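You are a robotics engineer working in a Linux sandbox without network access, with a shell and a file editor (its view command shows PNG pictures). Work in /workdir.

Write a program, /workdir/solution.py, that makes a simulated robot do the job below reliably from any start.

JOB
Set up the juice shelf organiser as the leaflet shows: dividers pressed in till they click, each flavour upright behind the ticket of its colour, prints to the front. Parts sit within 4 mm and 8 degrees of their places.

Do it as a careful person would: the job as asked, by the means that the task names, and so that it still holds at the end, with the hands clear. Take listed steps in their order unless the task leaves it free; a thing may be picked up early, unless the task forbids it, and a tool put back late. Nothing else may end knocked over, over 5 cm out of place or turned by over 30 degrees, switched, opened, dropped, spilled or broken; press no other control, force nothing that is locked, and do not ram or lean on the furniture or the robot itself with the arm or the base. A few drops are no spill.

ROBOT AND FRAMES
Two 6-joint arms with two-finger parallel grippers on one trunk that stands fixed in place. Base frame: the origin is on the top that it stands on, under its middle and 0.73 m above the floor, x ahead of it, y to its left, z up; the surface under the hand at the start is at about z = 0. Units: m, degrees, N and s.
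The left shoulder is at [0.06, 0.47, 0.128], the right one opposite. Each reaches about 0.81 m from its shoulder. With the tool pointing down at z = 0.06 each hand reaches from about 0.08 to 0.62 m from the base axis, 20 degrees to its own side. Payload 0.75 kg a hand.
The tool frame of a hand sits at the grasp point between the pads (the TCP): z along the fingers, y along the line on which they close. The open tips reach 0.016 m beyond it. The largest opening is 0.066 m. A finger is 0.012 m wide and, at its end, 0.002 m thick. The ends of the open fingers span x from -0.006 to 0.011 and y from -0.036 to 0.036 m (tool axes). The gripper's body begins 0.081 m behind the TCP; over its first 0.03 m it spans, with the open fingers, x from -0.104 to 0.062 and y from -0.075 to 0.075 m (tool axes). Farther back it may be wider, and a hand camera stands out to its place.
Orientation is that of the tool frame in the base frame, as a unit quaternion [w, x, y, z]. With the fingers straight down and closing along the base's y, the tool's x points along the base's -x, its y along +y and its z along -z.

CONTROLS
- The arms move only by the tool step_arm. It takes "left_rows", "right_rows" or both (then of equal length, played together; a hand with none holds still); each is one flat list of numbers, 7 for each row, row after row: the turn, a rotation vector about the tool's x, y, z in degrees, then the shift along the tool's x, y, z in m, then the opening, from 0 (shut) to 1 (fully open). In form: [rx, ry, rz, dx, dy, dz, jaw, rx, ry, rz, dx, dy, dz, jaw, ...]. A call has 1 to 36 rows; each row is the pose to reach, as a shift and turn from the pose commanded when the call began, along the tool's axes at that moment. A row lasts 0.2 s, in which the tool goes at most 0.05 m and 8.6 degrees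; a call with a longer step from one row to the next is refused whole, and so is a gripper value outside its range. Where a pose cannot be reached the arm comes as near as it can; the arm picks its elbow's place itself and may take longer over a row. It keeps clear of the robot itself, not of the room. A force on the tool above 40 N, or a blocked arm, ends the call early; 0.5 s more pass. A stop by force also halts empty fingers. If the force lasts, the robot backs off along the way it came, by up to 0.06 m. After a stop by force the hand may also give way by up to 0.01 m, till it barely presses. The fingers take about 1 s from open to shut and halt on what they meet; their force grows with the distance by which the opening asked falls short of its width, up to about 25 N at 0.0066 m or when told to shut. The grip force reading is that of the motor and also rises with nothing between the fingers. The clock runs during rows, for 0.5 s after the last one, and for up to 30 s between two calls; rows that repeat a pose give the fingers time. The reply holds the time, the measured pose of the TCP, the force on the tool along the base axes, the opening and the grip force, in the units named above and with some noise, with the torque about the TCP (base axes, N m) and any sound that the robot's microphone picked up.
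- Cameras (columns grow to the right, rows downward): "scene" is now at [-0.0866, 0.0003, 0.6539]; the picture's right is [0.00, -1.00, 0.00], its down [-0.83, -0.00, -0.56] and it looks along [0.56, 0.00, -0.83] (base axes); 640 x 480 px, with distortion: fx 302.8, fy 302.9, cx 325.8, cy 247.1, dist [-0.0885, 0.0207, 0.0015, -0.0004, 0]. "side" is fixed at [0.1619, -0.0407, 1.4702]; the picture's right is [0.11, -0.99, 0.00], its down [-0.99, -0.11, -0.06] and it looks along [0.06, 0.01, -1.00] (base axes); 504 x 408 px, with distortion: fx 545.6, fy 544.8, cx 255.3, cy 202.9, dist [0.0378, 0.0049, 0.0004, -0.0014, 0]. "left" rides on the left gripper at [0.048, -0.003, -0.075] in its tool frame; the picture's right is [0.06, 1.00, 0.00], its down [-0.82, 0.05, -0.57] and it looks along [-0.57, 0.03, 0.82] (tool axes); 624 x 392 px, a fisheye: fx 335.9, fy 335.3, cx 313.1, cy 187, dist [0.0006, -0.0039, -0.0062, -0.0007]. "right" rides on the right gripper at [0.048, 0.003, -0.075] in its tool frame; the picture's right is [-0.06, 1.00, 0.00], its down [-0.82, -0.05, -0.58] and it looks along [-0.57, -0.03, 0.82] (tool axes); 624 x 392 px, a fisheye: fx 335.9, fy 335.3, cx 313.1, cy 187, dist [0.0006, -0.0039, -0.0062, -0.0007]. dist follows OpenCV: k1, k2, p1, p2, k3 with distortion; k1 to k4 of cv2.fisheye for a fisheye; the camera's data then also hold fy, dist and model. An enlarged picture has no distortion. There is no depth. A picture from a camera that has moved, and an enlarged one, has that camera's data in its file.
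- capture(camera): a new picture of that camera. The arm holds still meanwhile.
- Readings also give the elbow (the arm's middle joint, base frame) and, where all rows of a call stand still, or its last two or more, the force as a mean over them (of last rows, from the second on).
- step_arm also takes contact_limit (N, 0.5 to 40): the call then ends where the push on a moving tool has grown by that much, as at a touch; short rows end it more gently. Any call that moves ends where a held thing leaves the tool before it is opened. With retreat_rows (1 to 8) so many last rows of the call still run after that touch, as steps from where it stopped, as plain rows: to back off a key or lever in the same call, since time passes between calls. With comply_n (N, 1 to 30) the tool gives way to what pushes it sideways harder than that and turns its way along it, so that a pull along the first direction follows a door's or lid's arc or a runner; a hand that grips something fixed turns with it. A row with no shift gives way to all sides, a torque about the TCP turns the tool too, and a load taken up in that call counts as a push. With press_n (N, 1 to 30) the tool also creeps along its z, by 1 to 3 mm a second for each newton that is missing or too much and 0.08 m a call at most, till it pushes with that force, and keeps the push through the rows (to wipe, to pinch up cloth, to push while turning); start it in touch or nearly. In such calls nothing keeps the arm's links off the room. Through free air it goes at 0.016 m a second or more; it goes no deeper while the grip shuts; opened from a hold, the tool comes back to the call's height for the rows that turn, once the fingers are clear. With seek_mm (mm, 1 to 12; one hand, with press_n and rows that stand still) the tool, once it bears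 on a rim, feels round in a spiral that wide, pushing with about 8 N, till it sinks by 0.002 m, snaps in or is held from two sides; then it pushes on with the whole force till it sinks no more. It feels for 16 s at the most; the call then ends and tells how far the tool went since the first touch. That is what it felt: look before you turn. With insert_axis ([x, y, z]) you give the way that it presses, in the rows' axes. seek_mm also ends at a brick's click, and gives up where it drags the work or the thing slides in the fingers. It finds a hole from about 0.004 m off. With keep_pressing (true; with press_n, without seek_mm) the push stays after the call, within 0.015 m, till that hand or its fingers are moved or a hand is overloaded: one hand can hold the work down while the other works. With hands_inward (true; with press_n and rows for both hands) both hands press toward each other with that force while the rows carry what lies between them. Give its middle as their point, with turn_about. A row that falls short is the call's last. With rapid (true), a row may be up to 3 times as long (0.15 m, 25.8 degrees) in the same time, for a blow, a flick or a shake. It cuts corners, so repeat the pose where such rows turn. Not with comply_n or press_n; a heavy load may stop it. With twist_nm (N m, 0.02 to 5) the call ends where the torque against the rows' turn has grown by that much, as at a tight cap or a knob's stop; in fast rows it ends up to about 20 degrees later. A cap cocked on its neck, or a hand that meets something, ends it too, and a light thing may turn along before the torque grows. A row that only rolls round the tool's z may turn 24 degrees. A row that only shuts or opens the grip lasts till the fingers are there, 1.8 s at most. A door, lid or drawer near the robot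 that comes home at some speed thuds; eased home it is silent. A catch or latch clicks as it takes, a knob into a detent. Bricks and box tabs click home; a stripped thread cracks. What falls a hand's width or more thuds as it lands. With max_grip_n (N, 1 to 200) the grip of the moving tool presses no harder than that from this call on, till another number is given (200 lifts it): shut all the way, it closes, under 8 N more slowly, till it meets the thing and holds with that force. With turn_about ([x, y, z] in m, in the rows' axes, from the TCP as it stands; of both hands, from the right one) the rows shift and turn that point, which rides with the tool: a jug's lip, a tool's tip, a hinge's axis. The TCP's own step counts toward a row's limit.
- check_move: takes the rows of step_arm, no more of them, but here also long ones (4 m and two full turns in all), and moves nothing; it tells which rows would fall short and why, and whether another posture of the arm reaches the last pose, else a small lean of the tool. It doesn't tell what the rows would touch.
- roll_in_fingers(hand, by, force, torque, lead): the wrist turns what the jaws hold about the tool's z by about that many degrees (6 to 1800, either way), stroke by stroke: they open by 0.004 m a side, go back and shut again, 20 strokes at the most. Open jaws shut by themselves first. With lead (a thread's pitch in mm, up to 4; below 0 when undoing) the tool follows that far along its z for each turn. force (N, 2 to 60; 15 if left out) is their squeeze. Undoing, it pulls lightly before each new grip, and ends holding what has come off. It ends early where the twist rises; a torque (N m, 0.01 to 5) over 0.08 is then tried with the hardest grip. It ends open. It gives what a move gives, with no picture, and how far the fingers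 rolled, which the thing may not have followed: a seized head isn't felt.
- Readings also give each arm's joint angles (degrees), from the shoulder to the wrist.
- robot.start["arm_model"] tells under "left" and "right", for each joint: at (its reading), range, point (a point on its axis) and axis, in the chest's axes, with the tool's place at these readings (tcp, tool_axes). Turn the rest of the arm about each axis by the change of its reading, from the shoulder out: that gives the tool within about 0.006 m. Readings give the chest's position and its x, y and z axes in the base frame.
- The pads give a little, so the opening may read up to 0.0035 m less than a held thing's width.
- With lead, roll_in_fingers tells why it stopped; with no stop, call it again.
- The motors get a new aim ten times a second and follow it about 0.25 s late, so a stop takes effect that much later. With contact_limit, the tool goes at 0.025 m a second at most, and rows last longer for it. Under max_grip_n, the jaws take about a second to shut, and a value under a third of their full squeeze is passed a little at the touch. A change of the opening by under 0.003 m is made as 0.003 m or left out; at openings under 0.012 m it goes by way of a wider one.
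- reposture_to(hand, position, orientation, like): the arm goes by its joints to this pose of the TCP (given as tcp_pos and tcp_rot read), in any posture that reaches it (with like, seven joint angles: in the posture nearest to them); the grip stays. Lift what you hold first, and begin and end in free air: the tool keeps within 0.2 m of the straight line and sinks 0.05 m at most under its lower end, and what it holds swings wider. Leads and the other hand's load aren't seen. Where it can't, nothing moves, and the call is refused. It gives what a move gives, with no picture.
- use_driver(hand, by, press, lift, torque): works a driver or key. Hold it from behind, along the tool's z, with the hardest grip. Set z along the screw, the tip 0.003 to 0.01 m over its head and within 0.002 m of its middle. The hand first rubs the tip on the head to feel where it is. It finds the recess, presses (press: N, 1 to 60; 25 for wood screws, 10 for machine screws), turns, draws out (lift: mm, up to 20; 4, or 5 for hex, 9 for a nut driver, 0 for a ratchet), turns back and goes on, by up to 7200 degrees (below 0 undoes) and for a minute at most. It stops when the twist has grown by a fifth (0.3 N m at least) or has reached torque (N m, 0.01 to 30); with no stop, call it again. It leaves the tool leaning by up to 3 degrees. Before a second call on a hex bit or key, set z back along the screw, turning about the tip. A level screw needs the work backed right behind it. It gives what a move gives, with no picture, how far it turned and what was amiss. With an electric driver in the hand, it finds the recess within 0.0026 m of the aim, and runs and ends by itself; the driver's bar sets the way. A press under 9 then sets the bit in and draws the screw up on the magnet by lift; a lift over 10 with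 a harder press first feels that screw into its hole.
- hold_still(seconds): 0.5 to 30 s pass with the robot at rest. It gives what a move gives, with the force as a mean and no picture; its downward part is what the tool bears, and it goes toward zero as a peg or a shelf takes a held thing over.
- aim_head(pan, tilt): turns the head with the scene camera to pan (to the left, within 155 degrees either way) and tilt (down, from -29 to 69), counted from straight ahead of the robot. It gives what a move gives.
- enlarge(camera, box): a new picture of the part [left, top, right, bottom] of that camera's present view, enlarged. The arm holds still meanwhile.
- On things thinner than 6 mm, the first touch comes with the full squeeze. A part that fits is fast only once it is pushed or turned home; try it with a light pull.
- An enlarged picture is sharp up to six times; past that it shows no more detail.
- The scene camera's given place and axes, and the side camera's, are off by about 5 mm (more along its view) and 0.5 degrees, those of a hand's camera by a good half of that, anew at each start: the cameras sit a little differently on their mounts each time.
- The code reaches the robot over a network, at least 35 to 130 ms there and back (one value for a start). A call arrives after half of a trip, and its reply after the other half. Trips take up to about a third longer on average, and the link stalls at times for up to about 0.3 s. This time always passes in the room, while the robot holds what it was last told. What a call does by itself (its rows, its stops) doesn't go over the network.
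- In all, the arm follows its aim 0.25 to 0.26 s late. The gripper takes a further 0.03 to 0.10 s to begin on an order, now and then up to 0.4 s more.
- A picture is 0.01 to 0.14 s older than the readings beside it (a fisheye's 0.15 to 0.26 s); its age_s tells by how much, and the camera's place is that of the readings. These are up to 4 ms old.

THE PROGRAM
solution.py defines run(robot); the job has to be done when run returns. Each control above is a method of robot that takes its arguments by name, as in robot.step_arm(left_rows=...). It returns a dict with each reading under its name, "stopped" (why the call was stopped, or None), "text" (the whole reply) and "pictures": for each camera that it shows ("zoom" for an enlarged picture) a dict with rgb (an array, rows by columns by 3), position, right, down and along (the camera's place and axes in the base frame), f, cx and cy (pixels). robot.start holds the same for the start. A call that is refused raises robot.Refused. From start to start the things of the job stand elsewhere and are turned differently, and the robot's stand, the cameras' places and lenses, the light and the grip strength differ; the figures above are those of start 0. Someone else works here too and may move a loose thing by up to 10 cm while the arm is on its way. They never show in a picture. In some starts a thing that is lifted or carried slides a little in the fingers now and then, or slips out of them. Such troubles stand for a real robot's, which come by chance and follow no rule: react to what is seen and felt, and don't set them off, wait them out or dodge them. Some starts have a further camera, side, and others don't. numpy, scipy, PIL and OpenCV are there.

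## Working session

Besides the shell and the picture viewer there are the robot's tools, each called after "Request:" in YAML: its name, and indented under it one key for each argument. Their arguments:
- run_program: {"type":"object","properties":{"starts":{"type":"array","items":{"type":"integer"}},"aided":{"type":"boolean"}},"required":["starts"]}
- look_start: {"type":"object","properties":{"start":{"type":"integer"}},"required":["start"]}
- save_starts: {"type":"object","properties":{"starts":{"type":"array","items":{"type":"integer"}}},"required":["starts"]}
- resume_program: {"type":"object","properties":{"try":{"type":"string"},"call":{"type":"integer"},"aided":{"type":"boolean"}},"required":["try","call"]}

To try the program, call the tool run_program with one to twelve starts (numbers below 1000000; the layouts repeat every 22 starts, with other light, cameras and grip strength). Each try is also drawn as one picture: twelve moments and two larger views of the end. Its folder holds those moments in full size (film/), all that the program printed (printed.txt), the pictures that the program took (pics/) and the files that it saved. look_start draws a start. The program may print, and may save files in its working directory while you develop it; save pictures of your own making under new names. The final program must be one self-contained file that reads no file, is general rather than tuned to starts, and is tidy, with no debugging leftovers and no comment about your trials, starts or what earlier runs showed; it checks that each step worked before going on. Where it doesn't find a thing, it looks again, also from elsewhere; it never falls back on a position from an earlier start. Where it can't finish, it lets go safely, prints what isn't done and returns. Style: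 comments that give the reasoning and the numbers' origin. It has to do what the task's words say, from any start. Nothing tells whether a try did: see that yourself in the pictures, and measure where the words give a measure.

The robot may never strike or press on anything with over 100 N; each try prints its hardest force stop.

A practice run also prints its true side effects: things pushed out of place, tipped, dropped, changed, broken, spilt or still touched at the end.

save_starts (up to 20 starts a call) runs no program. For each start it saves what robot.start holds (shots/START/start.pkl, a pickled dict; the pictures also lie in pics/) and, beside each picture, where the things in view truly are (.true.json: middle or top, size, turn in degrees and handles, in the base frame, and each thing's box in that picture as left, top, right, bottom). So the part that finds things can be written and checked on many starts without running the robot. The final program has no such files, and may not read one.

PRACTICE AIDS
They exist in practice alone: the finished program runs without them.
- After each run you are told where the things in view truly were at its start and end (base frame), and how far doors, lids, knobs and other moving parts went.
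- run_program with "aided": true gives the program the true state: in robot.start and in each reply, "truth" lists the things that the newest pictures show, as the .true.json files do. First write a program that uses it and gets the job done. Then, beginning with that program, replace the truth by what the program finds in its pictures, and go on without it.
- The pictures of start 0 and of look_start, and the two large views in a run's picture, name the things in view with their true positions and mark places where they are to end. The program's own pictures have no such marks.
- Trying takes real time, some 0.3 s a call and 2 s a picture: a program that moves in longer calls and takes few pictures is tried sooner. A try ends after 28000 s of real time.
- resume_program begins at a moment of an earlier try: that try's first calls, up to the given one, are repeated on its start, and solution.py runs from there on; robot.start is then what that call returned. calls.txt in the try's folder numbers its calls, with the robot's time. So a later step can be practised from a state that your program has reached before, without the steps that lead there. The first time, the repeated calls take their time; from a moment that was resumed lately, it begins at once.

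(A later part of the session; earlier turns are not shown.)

```bash
cd /workdir && cat src/a_math.py src/b_vision.py
```

```text
import copy
import functools
import itertools
import math

import cv2
import numpy as np
from scipy.optimize import least_squares
from scipy.spatial import ConvexHull, cKDTree
from scipy.spatial.transform import Rotation

# ------------------------------------------------------------------ poses
# A pose is a 4 x 4 matrix.  Lengths are metres and angles radians, unless a name says otherwise.

MM = 1e-3
DEG = math.pi / 180
EX, EY, EZ = np.eye(3)


def unit(v):
    v = np.asarray(v, float)
    return v / np.maximum(np.linalg.norm(v, axis=-1, keepdims=True), 1e-12)


def rot(vector):
    return cv2.Rodrigues(np.asarray(vector, float))[0]


def rotvec(R):
    return Rotation.from_matrix(R[:3, :3]).as_rotvec()


def pose(R=None, p=(0, 0, 0)):
    T = np.eye(4)
    if R is not None:
        T[:3, :3] = R
    T[:3, 3] = p
    return T


def shift(x=0.0, y=0.0, z=0.0):
    return pose(None, (x, y, z))


def turn(axis, angle):
    return pose(rot(np.asarray(axis, float) * angle))


def flat_pose(x, y, z, yaw):
    return pose(rot(EZ * yaw), (x, y, z))


def inv(T):
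    return pose(T[:3, :3].T, -T[:3, :3].T @ T[:3, 3])


def apply(T, points):
    return np.asarray(points, float) @ T[:3, :3].T + T[:3, 3]


def nudge(T, d):
    """T shifted by d[:3] and turned about its own origin by d[3:], both in the outer axes."""
    return pose(rot(d[3:]) @ T[:3, :3], T[:3, 3] + d[:3])


def between(A, B):
    """The nudge that takes A to B."""
    return np.r_[B[:3, 3] - A[:3, 3], rotvec(B[:3, :3] @ A[:3, :3].T)]


def apart(A, B):
    """Distance and angle between two poses."""
    d = between(A, B)
    return np.linalg.norm(d[:3]), np.linalg.norm(d[3:])


def yaw_of(T):
    return math.atan2(T[1, 0], T[0, 0])


def tilt_of(T):
    return math.acos(min(1.0, max(-1.0, T[2, 2])))


def wrap(angle):
    return (angle + math.pi) % (2 * math.pi) - math.pi


# ------------------------------------------------------------------ shapes


class Solid:
    """A convex piece: the hull of some points, grown by the radius of its rounded edges."""

    def __init__(self, points, radius=0.0):
        self.core, self.radius = np.asarray(points, float), radius
        hull = ConvexHull(self.core)
        eq = hull.equations
        first = np.sort(np.unique(np.round(eq, 5) + 0.0, axis=0, return_index=True)[1])
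        self.planes = eq[first] - [0, 0, 0, radius]
        self.triangles = [(self.core[s], e[:3]) for s, e in zip(hull.simplices, eq)]
        self.edges = []
        for i, others in enumerate(hull.neighbors):
            for k, j in enumerate(others):
                if i < j and eq[i, :3] @ eq[j, :3] < 0.9995:
                    a, b = self.core[np.delete(hull.simplices[i], k)]
                    self.edges.append((a, b, eq[i, :3], eq[j, :3]))
        self.middle = (self.core.min(0) + self.core.max(0)) / 2
        self.size = np.linalg.norm(self.core - self.middle, axis=1).max() + radius


def block(x0, x1, y0, y1, z0, z1, radius=0.0):
    """A box between the given faces, in millimetres."""
    r = radius
    corners = list(itertools.product((x0 + r, x1 - r), (y0 + r, y1 - r), (z0 + r, z1 - r)))
    return Solid(np.array(corners) * MM, r * MM)


def prism(half_width, outline, radius=0.0):
    """A plate across x whose (y, z) outline is given in millimetres."""
    return Solid(np.array([(s * (half_width - radius), y, z) for y, z in outline for s in (-1, 1)]) * MM,
                 radius * MM)


def frame_lines(middle, u, v, shade=0):
    """The sides of a rectangle (middle and half sides in mm) that is drawn on the face looking along u x v.
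    Shade is 1 where it is lighter than its surroundings, -1 where darker, else 0."""
    m, u, v = (np.array(a, float) * MM for a in (middle, u, v))
    n = unit(np.cross(u, v))
    return [(m + a - b, m + a + b, n, unit(a), shade) for a, b in ((u, v), (-u, v), (v, u), (-v, u))]


class Shape:
    """Convex pieces and drawn lines, with the points along their edges that are looked for in pictures.
    Shade is as for lines, but of the outline.  A crisp shape shows its creases as plainly as its outline."""
    PITCH = 1.5 * MM

    def __init__(self, solids, lines=(), shade=0, crisp=False):
        self.solids, self.crisp = solids, crisp
        self.corners = np.vstack([s.core + s.radius * np.sign(s.core - s.middle) for s in solids])
        self.middle = (self.corners.min(0) + self.corners.max(0)) / 2
        self.size = np.linalg.norm(self.corners - self.middle, axis=1).max()
        rows = []
        edges = [(a, b, n1, n2, unit(n1 + n2), s.radius, k, shade)
                 for k, s in enumerate(solids) for a, b, n1, n2 in s.edges]
        for a, b, n1, n2, out, radius, k, sign in edges + [(a, b, n, n, o, 0, -1, s) for a, b, n, o, s in lines]:
            count = max(1, round(np.linalg.norm(b - a) / self.PITCH))
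            for t in (np.arange(count) + 0.5) / count:
                rows.append(np.r_[a + t * (b - a), unit(b - a), n1, n2, out, radius, k, sign])
        self.samples = np.array(rows)
        rims = self.samples[self.samples[:, 16] >= 0][::3]
        self.rim = np.vstack([rims[:, :3] + rims[:, 15:16] * rims[:, 12:15]] + [s.core for s in solids])
        self._skin = None

    @property
    def skin(self):
        """Points about 4 mm apart on the surface, and their normals."""
        if self._skin is None:
            rows = []
            for s in self.solids:
                for plane in s.planes:
                    n = plane[:3]
                    u = unit(np.cross(n, EX if abs(n[0]) < 0.9 else EY))
                    v = np.cross(n, u)
                    a, b = (np.linspace(w.min(), w.max(), 2 + int(np.ptp(w) / (4 * MM)))
                            for w in (s.core @ u, s.core @ v))
                    p = (a[:, None, None] * u + b[None, :, None] * v - plane[3] * n).reshape(-1, 3)
                    p = p[depth_in(s.planes, p) < 0.2 * MM]
                    rows.append(np.c_[p, np.tile(n, (len(p), 1))])
            rims = self.samples[self.samples[:, 16] >= 0][::2]
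            rows.append(np.c_[rims[:, :3] + rims[:, 15:16] * rims[:, 12:15], rims[:, 12:15]])
            self._skin = np.vstack(rows)
        return self._skin


def depth_in(planes, points):
    """Below zero inside a convex piece; outside, a lower bound of the distance to it."""
    return (planes[:, :3] @ points.T + planes[:, 3:]).max(0)


class Body:
    """A shape at a pose.  Moves keep `margin` further from it."""

    def __init__(self, shape, T, name="", tint=None, margin=0.0):
        self.shape, self.T, self.name, self.tint, self.margin = shape, T, name, tint, margin

    def at(self, T):
        return Body(self.shape, T, self.name, self.tint, self.margin)

    @property
    def middle(self):
        return apply(self.T, self.shape.middle)

    @property
    def corners(self):
        return apply(self.T, self.shape.corners)


def hidden(points, eye, bodies, owner=None, pieces=None):
    """Which points lie behind a body, seen from the eye.  A point's own convex piece doesn't count;
    lines are drawn on the first piece."""
    out = np.zeros(len(points), bool)
    rays = unit(points - eye)
    for body in bodies:
        to = body.middle - eye
        near = np.flatnonzero(~out & (to @ to - np.maximum(rays @ to, 0) ** 2 < body.shape.size ** 2))
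        if not len(near):
            continue
        back = inv(body.T)
        p, e = apply(back, points[near]), apply(back, eye)
        for k, solid in enumerate(body.shape.solids):
            # Pieces are shrunk a little, so that an edge lying on one isn't hidden by it.
            at_p = solid.planes[:, :3] @ p.T + solid.planes[:, 3:] + 0.35 * MM
            rate = (solid.planes[:, :3] @ e + solid.planes[:, 3] + 0.35 * MM)[:, None] - at_p
            t = -at_p / np.where(np.abs(rate) < 1e-12, 1e-12, rate)
            enter = np.where(rate < -1e-12, t, 0).max(0).clip(0)
            hit = enter < np.where(rate >= -1e-12, t, 1).min(0).clip(None, 1)
            if body is owner:
                hit &= np.maximum(pieces[near], 0) != k
            out[near[hit]] = True
    return out


# ------------------------------------------------------------------ pictures


def camera_pose(picture):
    axes = np.array([picture["right"], picture["down"], picture["along"]], float).T
    u, _, vt = np.linalg.svd(axes)
    return pose(u @ vt, picture["position"])


class View:
    """A picture without distortion.  Its camera sits at `mount` on `rig`, which has a pose T.
    `blockers` are the parts of the robot that may stand in the way."""

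    def __init__(self, rgb, f, centre, rig, mount=None, blockers=()):
        self.rgb, self.f, self.centre = rgb, f, np.array(centre, float)
        self.rig, self.mount, self.blockers = rig, np.eye(4) if mount is None else mount, list(blockers)
        self.size = np.array(rgb.shape[1::-1])
        self.made = {}

    @property
    def T(self):
        return self.rig.T @ self.mount

    def on(self, rig):
        """The same picture, with its camera on another rig."""
        twin = copy.copy(self)
        twin.rig = rig
        return twin

    def level(self, blur):
        """Square roots of the colours, which even out dim and bright starts, smoothed by `blur` pixels."""
        if blur not in self.made:
            roots = np.sqrt(self.rgb.astype(np.float32) + 2)
            roots /= max(4.0, float(np.percentile(roots[::4, ::4], 80)))
            self.made[blur] = cv2.GaussianBlur(roots, (0, 0), blur)
        return self.made[blur]

    def project(self, points):
        c = apply(inv(self.T), points)
        return c[..., :2] / np.maximum(c[..., 2:], 1e-3) * self.f + self.centre

    def rays(self, uv):
        uv = np.asarray(uv, float)
        return np.concatenate([(uv - self.centre) / self.f, np.ones(uv.shape[:-1] + (1,))], -1) @ self.T[:3, :3].T

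    def on_level(self, uv, z):
        """Where the rays of pixels meet the height z."""
        rays, eye = self.rays(uv), self.T[:3, 3]
        return eye + rays * ((z - eye[2]) / rays[..., 2])[..., None]

    def shows(self, uv, border=3):
        return ((uv > border) & (uv < self.size - 1 - border)).all(-1)


def lookup(image, uv):
    """The image at sub-pixel places; uv has the shape (rows, columns, 2)."""
    uv = uv.astype(np.float32)
    return cv2.remap(image, uv[..., 0], uv[..., 1], cv2.INTER_LINEAR, borderMode=cv2.BORDER_REPLICATE)


# ------------------------------------------------------------------ fitting shapes to pictures


class Outline:
    """The edge points of one body that one view should show, about `gap` pixels apart."""

    def __init__(self, view, body, others, gap=5.0, most=500):
        self.view, self.body = view, body
        T, eye = body.T, view.T[:3, 3]
        scale = view.f / np.linalg.norm(body.middle - eye)
        stride = max(1, round(gap / (Shape.PITCH * scale)))
        s = body.shape.samples[::stride]
        sight = unit(apply(inv(T), eye) - s[:, :3])
        front1, front2 = (s[:, 6:9] * sight).sum(1), (s[:, 9:12] * sight).sum(1)
        keep = (np.maximum(front1, front2) > 0.03) & (np.abs((s[:, 3:6] * sight).sum(1)) < 0.97)
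        keep &= (s[:, 16] >= 0) | (front1 > 0.15)
        keep &= view.shows(view.project(apply(T, s[:, :3])), 4)
        s, sight, rim = s[keep], sight[keep], (np.minimum(front1, front2) <= 0.03)[keep]
        # A rounded edge is seen where the line of sight grazes it if it is a rim, else at its middle.
        across = unit(np.cross(s[:, 3:6], sight))
        across *= np.where((across * s[:, 12:15]).sum(1) < 0, -1, 1)[:, None]
        points = apply(T, s[:, :3] + s[:, 15:16] * np.where(rim[:, None], across, s[:, 12:15]))
        across = across @ T[:3, :3].T
        blockers = [b for b in others if b is not body] + view.blockers + [body]
        keep = np.flatnonzero(~hidden(points, eye, blockers, body, s[:, 16]) & (points[:, 2] > -3 * MM))
        spacing = Shape.PITCH * stride * max(1.0, len(keep) / most)
        keep = keep[np.linspace(0, len(keep) - 1, min(most, len(keep))).astype(int)]
        self.points, s, across = points[keep], s[keep], across[keep]
        self.tangent, self.across = s[:, 3:6] @ T[:3, :3].T, across
        self.length = spacing * np.sqrt(1 - (s[:, 3:6] * sight[keep]).sum(1) ** 2)  # as seen, for each point
        self.drawn = s[:, 16] < 0
        beyond = self.points + 1.2 * MM * across + 0.2 * unit(self.points - eye)
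        self.outer = rim[keep] & ~self.drawn & ~hidden(beyond, eye, [body])
        self.shade = np.where(self.drawn | self.outer, s[:, 17], 0)
        self.plain = self.drawn | self.outer | body.shape.crisp
        self.uv = view.project(self.points)
        along = unit(view.project(self.points + 0.2 * MM * self.tangent) - self.uv)
        self.normal = along[:, ::-1] * [1, -1]
        outward = view.project(self.points + 0.2 * MM * across) - self.uv
        self.normal *= np.where((self.normal * outward).sum(1) < 0, -1, 1)[:, None]

    def __len__(self):
        return len(self.points)

    def search(self, reach):
        """The three strongest edges within `reach` pixels across each point: offsets and strengths (0 to 1)."""
        step = 1.0 if reach <= 12 else 2.0
        offsets = np.arange(-math.ceil(reach / step) - 2, math.ceil(reach / step) + 3) * step
        line = self.uv[:, None] + offsets[None, :, None] * self.normal[:, None]
        side = 2.0 * self.normal[:, None, ::-1] * [1, -1]
        image = self.view.level(0.8 * step)
        profile = sum(lookup(image, line + k * side) for k in (-1, 0, 1)) / 3
        slope = (profile[:, 2:] - profile[:, :-2]) / 2
        size = np.linalg.norm(slope, axis=2)
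        size[slope.sum(2) * self.shade[:, None] > 0] *= 0.15  # the wrong side is the lighter one
        a, b, c = size[:, :-2], size[:, 1:-1], size[:, 2:]
        peaks = np.where((b >= a) & (b > c), b, 0)
        place = offsets[2:-2] + step * 0.5 * (a - c) / np.minimum(a - 2 * b + c, -1e-9) * (peaks > 0)
        best = np.argsort(-peaks / (1 + 0.5 * (offsets[2:-2] / reach) ** 2), axis=1)[:, :3]
        # Grain makes slopes of up to 0.008 a pixel; 0.04 is a plain edge.
        strength = np.clip((np.take_along_axis(peaks, best, 1) - 0.008) / 0.032, 0, 1)
        self.offsets, self.strength = np.take_along_axis(place, best, 1), np.sqrt(strength)

    def slopes(self, origin):
        """Pixels across the edge for each unit of a nudge of the points about `origin`."""
        T = self.view.T
        c = apply(inv(T), self.points)
        g = np.c_[self.normal, -(self.normal * c[:, :2]).sum(1) / c[:, 2]] * self.view.f / c[:, 2:]
        g = g @ T[:3, :3].T
        return np.c_[g, np.cross(self.points - origin, g)]

    def met(self, within=1.3):
        """For each point, how well the picture has an edge there (0 to 1)."""
        self.search(3)
        return (self.strength * np.exp(-0.5 * (self.offsets / within) ** 2)).max(1)


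def near_to(item, T, metres, radians):
    """A belief that the pose of a body or rig is near T: spreads along and about the base axes."""
    spread = np.r_[np.broadcast_to(metres, 3), np.broadcast_to(radians, 3)]
    T = T.copy()
    return [item], lambda P: between(T, P) / spread


def align(views, seen, others, free, beliefs, reaches=(12, 6, 3, 3), most=500):
    """Moves the bodies and rigs in `free` till the edges of the bodies in `seen` lie on those of the pictures.
    A belief is a list of free items and a function of their poses that gives errors in units of their spread.
    Returns the covariance of the nudges."""
    index = {id(item): slice(6 * k, 6 * k + 6) for k, item in enumerate(free)}
    count = 6 * len(free)
    H = np.eye(count)
    for reach in reaches:
        H0, g0 = np.eye(count), np.zeros(count)
        for items, errors in beliefs:
            poses = [item.T for item in items]
            e = errors(*poses)
            J = np.zeros((len(e), count))
            for k, item in enumerate(items):
                if id(item) in index:
                    J[:, index[id(item)]] = np.array(
                        [errors(*poses[:k], nudge(item.T, d), *poses[k + 1:]) - e for d in 1e-4 * np.eye(6)]).T / 1e-4
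            H0, g0 = H0 + J.T @ J, g0 - J.T @ e
        rows, offsets, strength = [np.zeros((0, count))], [np.zeros((0, 3))], [np.zeros((0, 3))]
        for view, body in itertools.product(views, seen):
            if id(view.rig) not in index and id(body) not in index:
                continue
            line = Outline(view, body, others, most=most)
            if len(line) < 4:
                continue
            line.search(reach)
            J = np.zeros((len(line), count))
            if id(body) in index:
                J[:, index[id(body)]] += line.slopes(body.T[:3, 3])
            if id(view.rig) in index:
                J[:, index[id(view.rig)]] -= line.slopes(view.rig.T[:3, 3])
            rows.append(J)
            offsets.append(line.offsets)
            # Creases inside a body are fainter than rims and drawn lines, and mislead a search from afar.
            strength.append(line.strength * np.where(line.plain, 1.0, 0.4 * (reach < 6))[:, None])
        J, offsets, strength = np.vstack(rows), np.vstack(offsets), np.vstack(strength)
        d = np.zeros(count)
        for width in np.geomspace(0.6 * reach, max(0.7, 0.2 * reach), 6):
            miss = offsets - (J @ d)[:, None]
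            weight = strength / (1 + (miss / width) ** 2) ** 2
            pick = weight.argmax(1)[:, None]
            w = np.take_along_axis(weight, pick, 1)[:, 0] / max(1.5, width) ** 2
            H = H0 + (J * w[:, None]).T @ J
            d = np.linalg.solve(H, g0 + J.T @ (w * np.take_along_axis(offsets, pick, 1)[:, 0]))
        for item in free:
            item.T = nudge(item.T, d[index[id(item)]])
    return np.linalg.inv(H)


def support(views, body, others, within=1.3):
    """The share of a body's rims and drawn lines that the pictures bear out, and how many points tell so."""
    met = []
    for view in views:
        line = Outline(view, body, others)
        if len(line):
            met.append(line.met(within)[line.plain])
    met = np.concatenate(met + [np.zeros(0)])
    return (float(met.mean()) if len(met) else 0.0), len(met)


def edge_maps(image, plain):
    """How well each pixel is an edge across each of 12 directions: of any kind, and growing lighter that way.
    A slope of `plain` counts in full."""
    gx, gy = (cv2.Sobel(image, cv2.CV_32F, i, 1 - i, scale=1 / 8) for i in (1, 0))
    total = np.sqrt((gx * gx + gy * gy).sum(2)) + 1e-6
    maps = np.zeros((12, 2) + total.shape, np.float32)
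    for k in range(6):
        g = gx * math.cos(k * math.pi / 6) + gy * math.sin(k * math.pi / 6)
        size = np.sqrt((g * g).sum(2))
        size, rising = np.minimum(size / plain, 1) * (size / total) ** 3, g.sum(2) > 0
        maps[k], maps[k + 6] = (size, size * rising), (size, size * ~rising)
    return maps


def edge_bins(outward, shade):
    n = outward * np.where(shade > 0, -1, 1)[:, None]
    return np.round(np.arctan2(n[:, 1], n[:, 0]) / (math.pi / 6)).astype(int) % 12


def slide(view, seen, others, reach, rolls=(0.0,), scales=(1.0,), count=1):
    """Coarse search: the best shifts, rolls and scalings of the bodies' outlines in the picture, within `reach`
    pixels.  Each comes as the pose that the camera would have, were it the camera that is off."""
    lines = [Outline(view, body, others, gap=8, most=250) for body in seen]
    lines = [line for line in lines if len(line)]
    if not lines:
        return []
    clear = np.concatenate([line.plain for line in lines])
    uv, normal, points, shade = (np.concatenate([getattr(line, key) for line in lines])[clear]
                                 for key in ("uv", "normal", "points", "shade"))
    if len(uv) < 8:
        return []
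    k = 3  # the search runs on a picture this many times smaller
    small = cv2.resize(view.level(1.6), None, fx=1 / k, fy=1 / k, interpolation=cv2.INTER_AREA)
    r = math.ceil(reach / k)
    maps = np.pad(edge_maps(small, 0.05), ((0, 0), (0, 0), (2 * r + 40,) * 2, (2 * r + 40,) * 2), constant_values=0.15)
    middle, found = uv.mean(0), []
    for roll, scale in itertools.product(rolls, scales):
        R = rot(EZ * roll)[:2, :2]
        moved = middle + scale * (uv - middle) @ R.T
        bins = edge_bins(normal @ R.T, shade)
        cells = np.clip(np.round((moved + 0.5) / k - 0.5).astype(int), -30, view.size // k + 30) + r + 40
        score = sum(maps[b, int(s != 0), y:y + 2 * r + 1, x:x + 2 * r + 1] for b, s, (x, y) in zip(bins, shade, cells))
        tops = np.argwhere(score == cv2.dilate(score, np.ones((5, 5))))
        for y, x in tops[np.argsort(-score[tuple(tops.T)])[:count]]:
            found.append((score[y, x] / len(uv), roll, scale, k * np.array([x - r, y - r])))
    out = []
    T, target = view.T, points.mean(0)
    for score, roll, scale, offset in sorted(found, key=lambda f: -f[0]):
        if all(np.linalg.norm(offset - other) > 4 * k for _, other in out) and len(out) < count:
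            was, now = unit(view.rays(middle)), unit(view.rays(middle + offset))
            R = rot(np.cross(now, was)) @ rot(-roll * now)
            eye = target + (T[:3, 3] - target) / scale
            out.append((pose(R @ T[:3, :3], eye), offset))
    return [T for T, _ in out]
```

```bash
cd /workdir && cat src/c_parts.py src/e_clear.py src/f_arm.py
```

```text
# ------------------------------------------------------------------ the things of the job
# Sizes are in millimetres and were measured in enlarged pictures of the parts.  Every part has its origin in the
# middle of its underside, z up and its front towards -y, as it will stand in the deck.

LANES = (-66, 0, 66)
SLOTS = (-99, -33, 33, 99)
FLAVOURS = ("guava", "litchi", "orange")
HOLDER_SOCKETS = ((85, -25), (85, 45), (85, 115))
RACK_SLOTS = (3, -33, -69, -105)
BAR_SLOTS = (75, 0, -75)


def ring_lines(middle, u, v, sides):
    """A light disc, drawn on the face that looks along u x v."""
    m, u, v = (np.array(a, float) * MM for a in (middle, u, v))
    rim = [math.cos(a) * u + math.sin(a) * v for a in np.linspace(0, 2 * math.pi, sides + 1)]
    return [(m + a, m + b, unit(np.cross(u, v)), unit(a + b), 1) for a, b in zip(rim, rim[1:])]


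def deck_shape():
    lines = []
    for x in LANES:
        for side in (-14, 14):
            lines += frame_lines((x + side, 6, 16.2), (2, 0, 0), (0, 66, 0), 1)
        # The holes' dark walls begin under a chamfer of 1.6 mm.
        lines += frame_lines((x, -66, 14.4), (25.3, 0, 0), (0, 2.3, 0), -1)
        lines += frame_lines((x, 36, 14.4), (8.3, 0, 0), (0, 11.3, 0), -1)
    for x in SLOTS:
        lines += frame_lines((x, 0, 14.4), (2.3, 0, 0), (0, 70.3, 0), -1)
    return Shape([block(-112, 112, -80, 80, 0, 16)], lines)


def tray_shape(stock=()):
    lines = [line for x, y in HOLDER_SOCKETS for line in frame_lines((x, y, 20.1), (9.9, 0, 0), (0, 12.9, 0), -1)]
    return Shape([block(-130, 130, -150, 150, 0, 8), block(-109, 109, -116, -94, 8, 22),
                  block(-113.3, 11.3, -12.4, 142.6, 8, 22), block(68, 102, -45, 135, 8, 20), *stock], lines, crisp=True)


def carton_shape():
    lines = []
    for s in (-1, 1):
        lines += ring_lines((0, 19 * s, 65), (-19 * s, 0, 0), (0, 0, 19), 16)
        lines += frame_lines((23.5 * s, 0, 66), (0, 15 * s, 0), (0, 0, 19), 1)
        for a, b, n in (((-22, 19, 25.5), (22, 19, 25.5), EY), ((23.5, -17.5, 25.5), (23.5, 17.5, 25.5), EX)):
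            lines.append((np.array(a) * [s, s, 1] * MM, np.array(b) * [s, s, 1] * MM, s * n, EZ, 1))
    return Shape([block(-23.5, 23.5, -19, 19, 0, 120, 1.5)], lines)


def carton_marks():
    """Points on a carton with their normals, and whether each has the flavour's colour (1) or is pale (0)."""
    rows = [(x, y, 120, 0, 0, 1, 1) for x, y in ((0, 0), (-13, 11), (13, -11), (0, 10), (0, -10))]
    for s in (-1, 1):
        wide = [(x, z, 1) for x in (-17, 0, 17) for z in (33, 92, 114)] + [(-19, 14, 0), (19, 14, 0), (0, 4, 0)]
        wide += [(16 * math.cos(a), 65 + 16 * math.sin(a), 0) for a in np.radians([0, 135, 180, 225, 270, 315])]
        rows += [(-s * x, 19 * s, z, 0, s, 0, own) for x, z, own in wide]
        narrow = [(y, z, own) for y in (-10, 0, 10) for z, own in ((12, 0), (36, 1), (55, 0), (76, 0), (98, 1))]
        rows += [(23.5 * s, y, z, s, 0, 0, own) for y, z, own in narrow]
    return np.array(rows, float) * [MM, MM, MM, 1, 1, 1, 1]


def finger_shape(side):
    """One finger of a shut hand, in the tool's frame: the wedge of the last 50 mm, the loop and the carriage."""
    def piece(*levels):
        return Solid(np.array([(x, side * y, z) for z, xs, ys in levels for x in xs for y in ys]) * MM)

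    wedge = ((16, (-1.4, 8.5), (-0.1, 1.4)), (-34, (-20.6, 18.5), (5.1, 23.8)))
    shape = Shape([piece(*wedge), piece(wedge[1], (-50, (-27, 28), (6.5, 27.5)), (-62, (-26, 28), (7, 27.5))),
                   piece((-62, (-20, 20), (7, 27)), (-82, (-20, 20), (7, 27)))])
    # Only the wedge's straight edges are exact enough to measure by.
    shape.samples = shape.samples[(shape.samples[:, 16] == 0) & (shape.samples[:, 2] > -33 * MM)]
    return shape


def plate_across_y(half_thickness, outline):
    return Solid(np.array([(x, y, z) for x, z in outline for y in (-half_thickness, half_thickness)]) * MM)


DECK, TRAY, CARTON, CARTON_MARKS = deck_shape(), tray_shape(), carton_shape(), carton_marks()
BOARD = Shape([block(-130, 130, -150, 150, 0, 8)], crisp=True)
WOOD_PATCH = Shape(BOARD.solids, shade=1)
DIVIDER = Shape([prism(2, [(-69.5, 0.5), (69.5, 0.5), (69.5, 35.8), (53.8, 51.5), (-53.8, 51.5), (-69.5, 35.8)], 0.5)])
TICKET = Shape([block(-25, 25, -2, 2, 0, 46, 0.5)])
STOCKED = tray_shape([Solid(part.solids[0].core + np.array([x, y, 8]) * MM, 0.5 * MM)
                      for part, xs, y in ((DIVIDER, RACK_SLOTS, 65), (TICKET, BAR_SLOTS, -105)) for x in xs])
STOP = Shape([block(-18, 18, -14, -10, 10.5, 72.5, 1), block(-18, 18, -14, 14, 10.5, 15.5, 1),
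              block(-8, 8, -11, 11, 0, 12, 1), prism(3, [(-11, 14), (12.3, 14), (12.3, 15.5), (-11, 55)], 0.7)],
             shade=-1)
# An A3 sheet; its dark rectangle is the view from above, with the lanes' colours in it.
LEAFLET = Shape([block(-210, 210, 0, 3, 0, 297)], frame_lines((150.5, 0, 65), (45.5, 0, 0), (0, 0, 32.5), -1) +
                [line for x in (-150, 50) for line in frame_lines((x, 0, 74), (50.3, 0, 0), (0, 0, 65.5))] +
                frame_lines((150, 0, 74), (50.3, 0, 0), (0, 0, 65.5))[::2])
LEAFLET_LEAN = 30 * DEG
FINGERS = {side: finger_shape(side) for side in (-1, 1)}
# The rail, the body, the hand camera on its stalk, and the housing opposite on its bracket.
PALM = Shape([block(-28, 22, -75, 75, -106, -80), block(-40, 30, -23, 23, -140, -86),
              plate_across_y(9, [(40, -85), (51, -74), (62, -85), (51, -96), (22, -93), (22, -85)]),
              plate_across_y(23, [(-76, -143), (-61, -118), (-101, -95), (-118, -123)]),
              block(-72, -38, -15, 15, -138, -113)])


def column(radius, z0, z1):
    """An upright eight-sided block, in millimetres."""
    angles = np.radians(22.5 + 45 * np.arange(8))
    return Solid(np.array([(1.083 * radius * math.cos(a), 1.083 * radius * math.sin(a), z)
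                           for a in angles for z in (z0, z1)]) * MM)


# The rest of the robot, a little larger than it looks in the scene camera.
WRIST = Shape([column(38, -228, -140)])
FOREARM = Shape([block(-32, 32, -36, 36, -28, 275)])
UPPER_ARM = Shape([block(-28, 28, -38, 38, -25, 325), block(-28, 92, -38, 38, 268, 332)])
PEDESTAL = Shape([column(103, 0, 12), column(72, 0, 84), column(54, 84, 158), block(-200, -60, -58, 58, 0, 76)])
POST_FOOT, POST = Shape([column(53, 0, 45)]), Shape([column(32, 0, 600)])
WALL = Shape([block(-1000, 1000, 185, 300, 0, 900)])  # from the leaflet's foot
# ------------------------------------------------------------------ clearances


def distinct(directions, count):
    """The directions without repeats or opposites, filled up with copies to `count`."""
    kept = []
    for d in directions:
        if all(abs(d @ other) < 0.9998 for other in kept):
            kept.append(d)
    return np.resize(kept[:count], (count, 3))


@functools.lru_cache(maxsize=None)
def packed(shape):
    """For each piece of a shape 16 corners, then 8 face normals and 6 edge directions; and the pieces' radii."""
    rows = [np.vstack([np.resize(s.core, (16, 3)), distinct(s.planes[:, :3], 8),
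                       distinct([unit(b - a) for a, b, _, _ in s.edges], 6)]) for s in shape.solids]
    return np.array(rows), np.array([s.radius for s in shape.solids])


class Pieces:
    """The convex pieces of some bodies, laid out so that many pairs can be tested at once."""

    def __init__(self, bodies):
        self.owners = [body for body in bodies for _ in body.shape.solids]
        self.rows = np.concatenate([packed(b.shape)[0] @ b.T[:3, :3].T for b in bodies] + [np.zeros((0, 30, 3))])
        self.rows[:, :16] += np.reshape([body.T[:3, 3] for body in self.owners], (-1, 1, 3))
        self.radius = np.concatenate([packed(b.shape)[1] + b.margin for b in bodies] + [np.zeros(0)])
        self.low = self.rows[:, :16].min(1) - self.radius[:, None]
        self.high = self.rows[:, :16].max(1) + self.radius[:, None]

    def gaps(self, other, within):
        """The pairs of pieces that may be nearer than `within`, and their gaps along the best parting axis."""
        boxes = np.maximum(self.low[:, None] - other.high[None], other.low[None] - self.high[:, None]).max(2)
        i, j = np.nonzero(boxes < within)
        a, b = self.rows[i], other.rows[j]
        crossed = np.cross(a[:, 24:, None], b[:, None, 24:]).reshape(-1, 36, 3)
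        crossed = unit(np.where((crossed ** 2).sum(2, keepdims=True) < 1e-8, EZ, crossed))
        axes = np.concatenate([a[:, 16:24], b[:, 16:24], crossed], 1).transpose(0, 2, 1)
        pa, pb = a[:, :16] @ axes, b[:, :16] @ axes
        gap = np.maximum(pa.min(1) - pb.max(1), pb.min(1) - pa.max(1)).max(1)
        return i, j, gap - self.radius[i] - other.radius[j]

    def gap(self, bodies, within=0.03):
        """The least gap between these pieces and the bodies, up to `within`; below zero where they overlap."""
        return Pieces(bodies).gaps(self, within)[2].min(initial=within)

    def near(self, bodies, within):
        """Those of the owners that are nearer to the bodies than `within`."""
        _, j, gap = Pieces(bodies).gaps(self, within)
        return list({id(self.owners[k]): self.owners[k] for k in j[gap < within]}.values())
# ------------------------------------------------------------------ the arms
# Joint angles are counted as the right arm reads them: waist, shoulder, elbow, forearm roll, wrist bend, tool roll.

UPPER, FORE, HAND = np.array([0.06, 0, 0.3]), 0.3, 0.2  # link lengths, from robot.start["arm_model"]
FULL_OPENING = 66 * MM
# The joints' ranges less a few degrees.  The elbow and the wrist stay bent, since they are singular when straight.
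LOW, HIGH = np.radians([(-170, -98, 22, -168, 12, -168), (170, 66, 168, 168, 120, 168)])


class Halted(Exception):
    """A move was stopped by something in its way."""


def links(q):
    """The poses of the upper arm, the forearm, the wrist and the tool, from the shoulder."""
    waist = turn(EZ, q[0])
    upper = waist @ turn(EY, q[1])
    fore = upper @ pose(rot(EY * q[2]), UPPER)
    wrist = fore @ pose(rot(EZ * q[3]), FORE * EZ) @ pose(rot(EY * q[4])) @ shift(z=HAND)
    return upper, fore, wrist, wrist @ turn(EZ, q[5])


def joints_for(T):
    """The joint angles that put the tool at T, from the shoulder.  Out of reach, the elbow comes out straight."""
    wrist = T[:3, 3] - HAND * T[:3, 2]
    upper, slant = np.linalg.norm(UPPER), math.atan2(UPPER[0], UPPER[2])
    bend = math.acos(np.clip((wrist @ wrist - upper ** 2 - FORE ** 2) / (2 * upper * FORE), -1, 1))
    waist = math.atan2(wrist[1], wrist[0])
    shoulder = (math.atan2(math.hypot(*wrist[:2]), wrist[2]) - slant -
                math.atan2(FORE * math.sin(bend), upper + FORE * math.cos(bend)))
    M = (rot(EZ * waist) @ rot(EY * (shoulder + bend + slant))).T @ T[:3, :3]
    return np.array([waist, shoulder, bend + slant, math.atan2(M[1, 2], M[0, 2]), math.acos(np.clip(M[2, 2], -1, 1)),
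                     math.atan2(M[2, 1], -M[2, 0])])


def loads(q, payload=0.0):
    """The moments of the links' weights on each joint, in kg m."""
    upper, fore, wrist, tool = links(q)
    elbow, centre = fore[:3, 3], apply(tool, -HAND * EZ)
    masses = ((elbow / 2, 0.8), ((elbow + centre) / 2, 0.8), (apply(tool, (-0.02, 0, -0.11)), 0.9),
              (tool[:3, 3], payload))
    hinges = ((0 * EZ, EZ), (0 * EZ, upper[:3, 1]), (elbow, upper[:3, 1]), (centre, fore[:3, 2]),
              (centre, wrist[:3, 1]), (centre, tool[:3, 2]))
    out = np.zeros(6)
    for k, (point, axis) in enumerate(hinges):
        lever = sum(mass * (place - point) for place, mass in masses[min(max(k - 1, 0), 2):])
        out[k] = lever[0] * axis[1] - lever[1] * axis[0]
    return out


def filled_in(path, step):
    return np.vstack([np.linspace(a, b, 2 + int(np.abs(b - a).max() / step))[:-1] for a, b in zip(path, path[1:])] +
                     [path[-1]])


def paced(path, speed):
    """The joint angles for each row along a path, at up to `speed` m/s and easing in and out."""
    fine = filled_in(path, 4 * DEG)
    tools = [links(q)[3] for q in fine]
    # In rows of 0.2 s; turning is paced as if the tool swung a point 0.27 m away.
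    along = np.r_[0, np.cumsum([max(d, 0.27 * a) / (0.2 * speed) + 1e-9 for d, a in map(apart, tools, tools[1:])])]
    count = math.ceil(along[-1]) + 3
    pace = np.minimum(np.minimum(np.arange(1, count + 1) / 2, (np.arange(count, 0, -1) / 4) ** 1.5), 1)
    stops = along[-1] * np.cumsum(pace) / pace.sum()
    return np.array([np.interp(stops, along, column) for column in fine.T]).T


class Arm:
    """One arm: where its tool truly is for given readings, and how to bring the readings to wanted values."""
    # How far the motors give under a moment (per kg m), and half of the dead band that friction makes.
    SAG = np.radians([0, 1.7, 0.85, 4, 4, 10])
    BAND = np.radians([0.12, 0.95, 0.4, 0.13, 0.2, 0.2])
    # Spreads of the unknowns: the joints' zeros, the shoulder's place and lean, the links' bending, the tool's seat.
    SPREAD = np.r_[[3 * DEG] * 6, 12 * MM, 12 * MM, 4 * MM, [0.3 * DEG] * 2, [0.8 * DEG] * 4, [MM] * 3, [0.3 * DEG] * 2]

    def __init__(self, robot, hand):
        self.robot, self.hand, self.side = robot, hand, 1 if hand == "left" else -1
        self.shoulder = shift(*np.add(robot.start["arm_model"][hand]["point"][1], robot.start["chest position"]))
        self.errors, self.sightings = np.zeros(len(self.SPREAD)), []
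        self.local = np.eye(4)  # what the last picture showed the model to be off by
        self.camera_error = np.eye(4)
        self.jaw, self.held, self.grip = 1.0, None, None
        self.lead = np.c_[np.zeros(6), self.BAND]  # for each joint: a steady offset, and the dead band
        self.doubt = np.array([np.diag([(0.3 * band) ** 2] * 2) for band in self.BAND])
        self.way = np.zeros(6)
        self.take(robot.start)
        self.aim, self.in_step = self.read, False
        self.fisheye = robot.start["pictures"][hand]
        self.fisheye_mount = inv(self.read) @ camera_pose(self.fisheye)

    def take(self, reply):
        self.reply = reply
        self.read = pose(Rotation.from_quat(np.roll(reply[self.hand + "_tcp_rot"], -1)).as_matrix(),
                         reply[self.hand + "_tcp_pos"])
        self.q = joints_for(inv(self.shoulder) @ self.read)
        self.opening = reply[self.hand + "_gripper_width"]

    # -- the model

    def parts(self, errors=None):
        e = self.errors if errors is None else errors
        base = self.shoulder @ pose(rot((e[9], e[10], 0)), e[6:9])
        return base, e[:6], np.r_[0, e[11:15], 0], pose(rot((e[18], e[19], 0)), e[15:18])

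    def modelled(self, q, errors=None):
        base, zeros, bending, seat = self.parts(errors)
        return base @ links(q + zeros + bending * loads(q))[3] @ seat

    def tool_at(self, q):
        return self.local @ self.modelled(q)

    @property
    def T(self):
        return self.tool_at(self.q)

    def joints(self, T):
        """The readings at which the tool is truly at T, or None if they are out of range."""
        base, zeros, bending, seat = self.parts()
        true = joints_for(inv(self.local @ base) @ T @ inv(seat))
        q = true - zeros - bending * loads(true - zeros)
        return q if (q >= LOW).all() and (q <= HIGH).all() and true[2] > LOW[2] - 3 * DEG else None

    def learn(self, q, T, covariance):
        """Adds a sighting of the tool at T for the readings q, and fits the model to all sightings."""
        floor = np.diag([0.25 * MM] * 3 + [0.08 * DEG] * 3) ** 2  # what the model can't describe
        self.sightings.append((q, T, np.linalg.cholesky(np.linalg.inv(covariance + floor)).T))

        def misfit(x):
            return np.concatenate([x] + [W @ between(T, self.modelled(q, x * self.SPREAD)) for q, T, W in self.sightings])

        self.errors = least_squares(misfit, self.errors / self.SPREAD, loss="soft_l1", f_scale=2, max_nfev=12).x * self.SPREAD
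        self.local = np.eye(4)

    def hand_bodies(self, T, opening):
        fingers = [Body(FINGERS[side], T @ shift(y=side * opening / 2)) for side in (-1, 1)]
        return fingers + [Body(PALM, T, margin=3 * MM)]

    def arm_bodies(self, q):
        base, zeros, _, _ = self.parts()
        return [Body(shape, base @ T, margin=8 * MM) for shape, T in zip((UPPER_ARM, FOREARM, WRIST), links(q + zeros))]

    def bodies(self):
        """All of the arm as it is now, with its pedestal."""
        pedestal = Body(PEDESTAL, shift(*self.parts()[0][:2, 3]), margin=3 * MM)
        return [pedestal] + self.arm_bodies(self.q) + self.hand_bodies(self.T, self.opening)

    # -- moving

    def aim_for(self, q, way):
        """The pose to command so that the joints come to rest at q, having moved the given way (-1 to 1)."""
        payload = 0.2 if self.held and self.held.shape is CARTON else 0.0
        return self.shoulder @ links(q - self.SAG * loads(q, payload) + self.lead[:, 0] + self.lead[:, 1] * way)[3]

    def play(self, aims, **options):
        """Commands the poses, one to a row, and returns why it was stopped, if it was."""
        steps = [self.aim]
        for T in aims:
            d = between(steps[-1], T)
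            count = math.ceil(max(np.linalg.norm(d[:3]) / 0.048, np.linalg.norm(d[3:]) / (8.3 * DEG), 1))
            steps += [nudge(steps[-1], d * (k + 1) / count) for k in range(count)]
        for first in range(1, len(steps), 36):
            moves = [inv(self.aim) @ T for T in steps[first:first + 36]]
            rows = [float(x) for D in moves for x in (*rotvec(D) / DEG, *D[:3, 3], self.jaw)]
            self.take(self.robot.step_arm(**{self.hand + "_rows": rows}, **options))
            self.aim = self.aim @ moves[-1]
            if self.reply["stopped"] or "press_n" in options:
                # The robot has changed its commanded pose by an unknown amount; the readings are the best guess.
                self.way = np.zeros(6)
                self.aim, self.in_step = self.aim_for(self.q, self.way), False
                self.doubt[:, 0, 0] += self.BAND ** 2
                return self.reply["stopped"]
        return None

    def reposture(self, q):
        """Goes by the joints, which also makes the robot's commanded pose known again."""
        self.lead[:, 0], self.way = 0, np.zeros(6)
        T = self.aim_for(q, self.way)
        like = np.insert(np.degrees(q) * [-self.side, 1, 1, -self.side, 1, -self.side], 2, 0)
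        self.take(self.robot.reposture_to(hand=self.hand, position=T[:3, 3].tolist(), like=like.tolist(),
                                          orientation=np.roll(Rotation.from_matrix(T[:3, :3]).as_quat(), 1).tolist()))
        self.aim, self.in_step = T, not self.reply["stopped"]

    def follow(self, *legs, speed=0.18, free=True, relax=True, **options):
        """Moves along paths of joint angles.  Each joint is led by its dead band while it moves, and let go to the
        band's middle at the end, or it would creep on.  In free air the lead is learned from where it ends."""
        start, aims, last = self.q, [], self.q
        for q in [q for leg, first in zip(legs, [start] + [leg[-1] for leg in legs]) for q in paced([first, *leg], speed)]:
            self.way, last = np.clip(self.way + (q - last) / (0.03 * DEG), -1, 1), q
            aims.append(self.aim_for(q, self.way))
        way = self.way
        aims += aims[-1:] * 2
        if relax:
            self.way = np.zeros(6)
            aims.append(self.aim_for(last, self.way))
        stopped = self.play(aims, **options)
        if stopped:
            raise Halted(stopped)
        for k in np.flatnonzero(np.abs(way) > 0.99) if free else ():
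            self.doubt[k, 0, 0] += (self.BAND[k] * min(0.25, 0.06 + 0.5 * np.abs(last - start).max())) ** 2
            h = np.array([1, way[k]])
            gain = self.doubt[k] @ h / (h @ self.doubt[k] @ h + (0.02 * DEG + 0.04 * self.BAND[k]) ** 2)
            self.lead[k] += gain * (last[k] - self.q[k])
            self.doubt[k] -= np.outer(gain, h @ self.doubt[k])

    def line(self, T, start=None):
        """The joint path of a straight move to T, or None if some of it is out of reach."""
        start = self.T if start is None else start
        d = between(start, T)
        count = 1 + int(max(np.linalg.norm(d[:3]) / 0.012, np.linalg.norm(d[3:]) / (6 * DEG)))
        path = [self.joints(nudge(start, d * (k + 1) / count)) for k in range(count)]
        if any(q is None for q in path) or np.abs(np.diff(path, axis=0)).max(initial=0) > 40 * DEG:
            return None
        return path

    def settle(self, T, within=0.4 * MM):
        """Corrects the tool's place till the readings put it at T; height counts half."""
        for _ in range(4):
            d, q = between(self.T, T), self.joints(T)
            if q is None or np.linalg.norm(d[:3] * [1, 1, 0.5]) < within and np.linalg.norm(d[3:]) < 0.4 * DEG:
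                break
            self.follow([q], speed=0.05)

    def fingers(self, opening, newtons=200):
        self.jaw = float(np.clip(opening / FULL_OPENING, 0, 1))
        self.play([self.aim] * 2, max_grip_n=newtons)

    # -- its camera

    def picture(self, point=None, radius=0.0):
        """An enlarged picture around a point, or of the widest square.  Its rig is the tool, as the model has it."""
        height, width = self.fisheye["rgb"].shape[:2]
        middle, half = np.array([width, height]) / 2, height / 2
        if point is not None:
            c = apply(inv(self.T @ self.camera_error @ self.fisheye_mount), point)
            # In a fisheye, the distance from the middle of the picture is the angle from its axis.
            middle = (unit(c[:2]) * math.atan2(math.hypot(*c[:2]), c[2]) * self.fisheye["f"] +
                      [self.fisheye["cx"], self.fisheye["cy"]])
            half = np.clip(math.atan2(radius, np.linalg.norm(c)) * self.fisheye["f"], 60, half)
        reply = self.robot.enlarge(camera=self.hand, box=box_around(middle, half, half, width, height))
        self.take(reply)
        zoom = reply["pictures"]["zoom"]
        mount = self.camera_error @ inv(self.read) @ camera_pose(zoom)
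        return View(zoom["rgb"], zoom["f"], (zoom["cx"], zoom["cy"]), Rig(self.modelled(self.q)), mount)


def box_around(middle, half_width, half_height, width, height):
    u, v = np.clip(middle, (half_width, half_height), (width - half_width, height - half_height))
    return [round(float(x)) for x in (u - half_width, v - half_height, u + half_width, v + half_height)]
```

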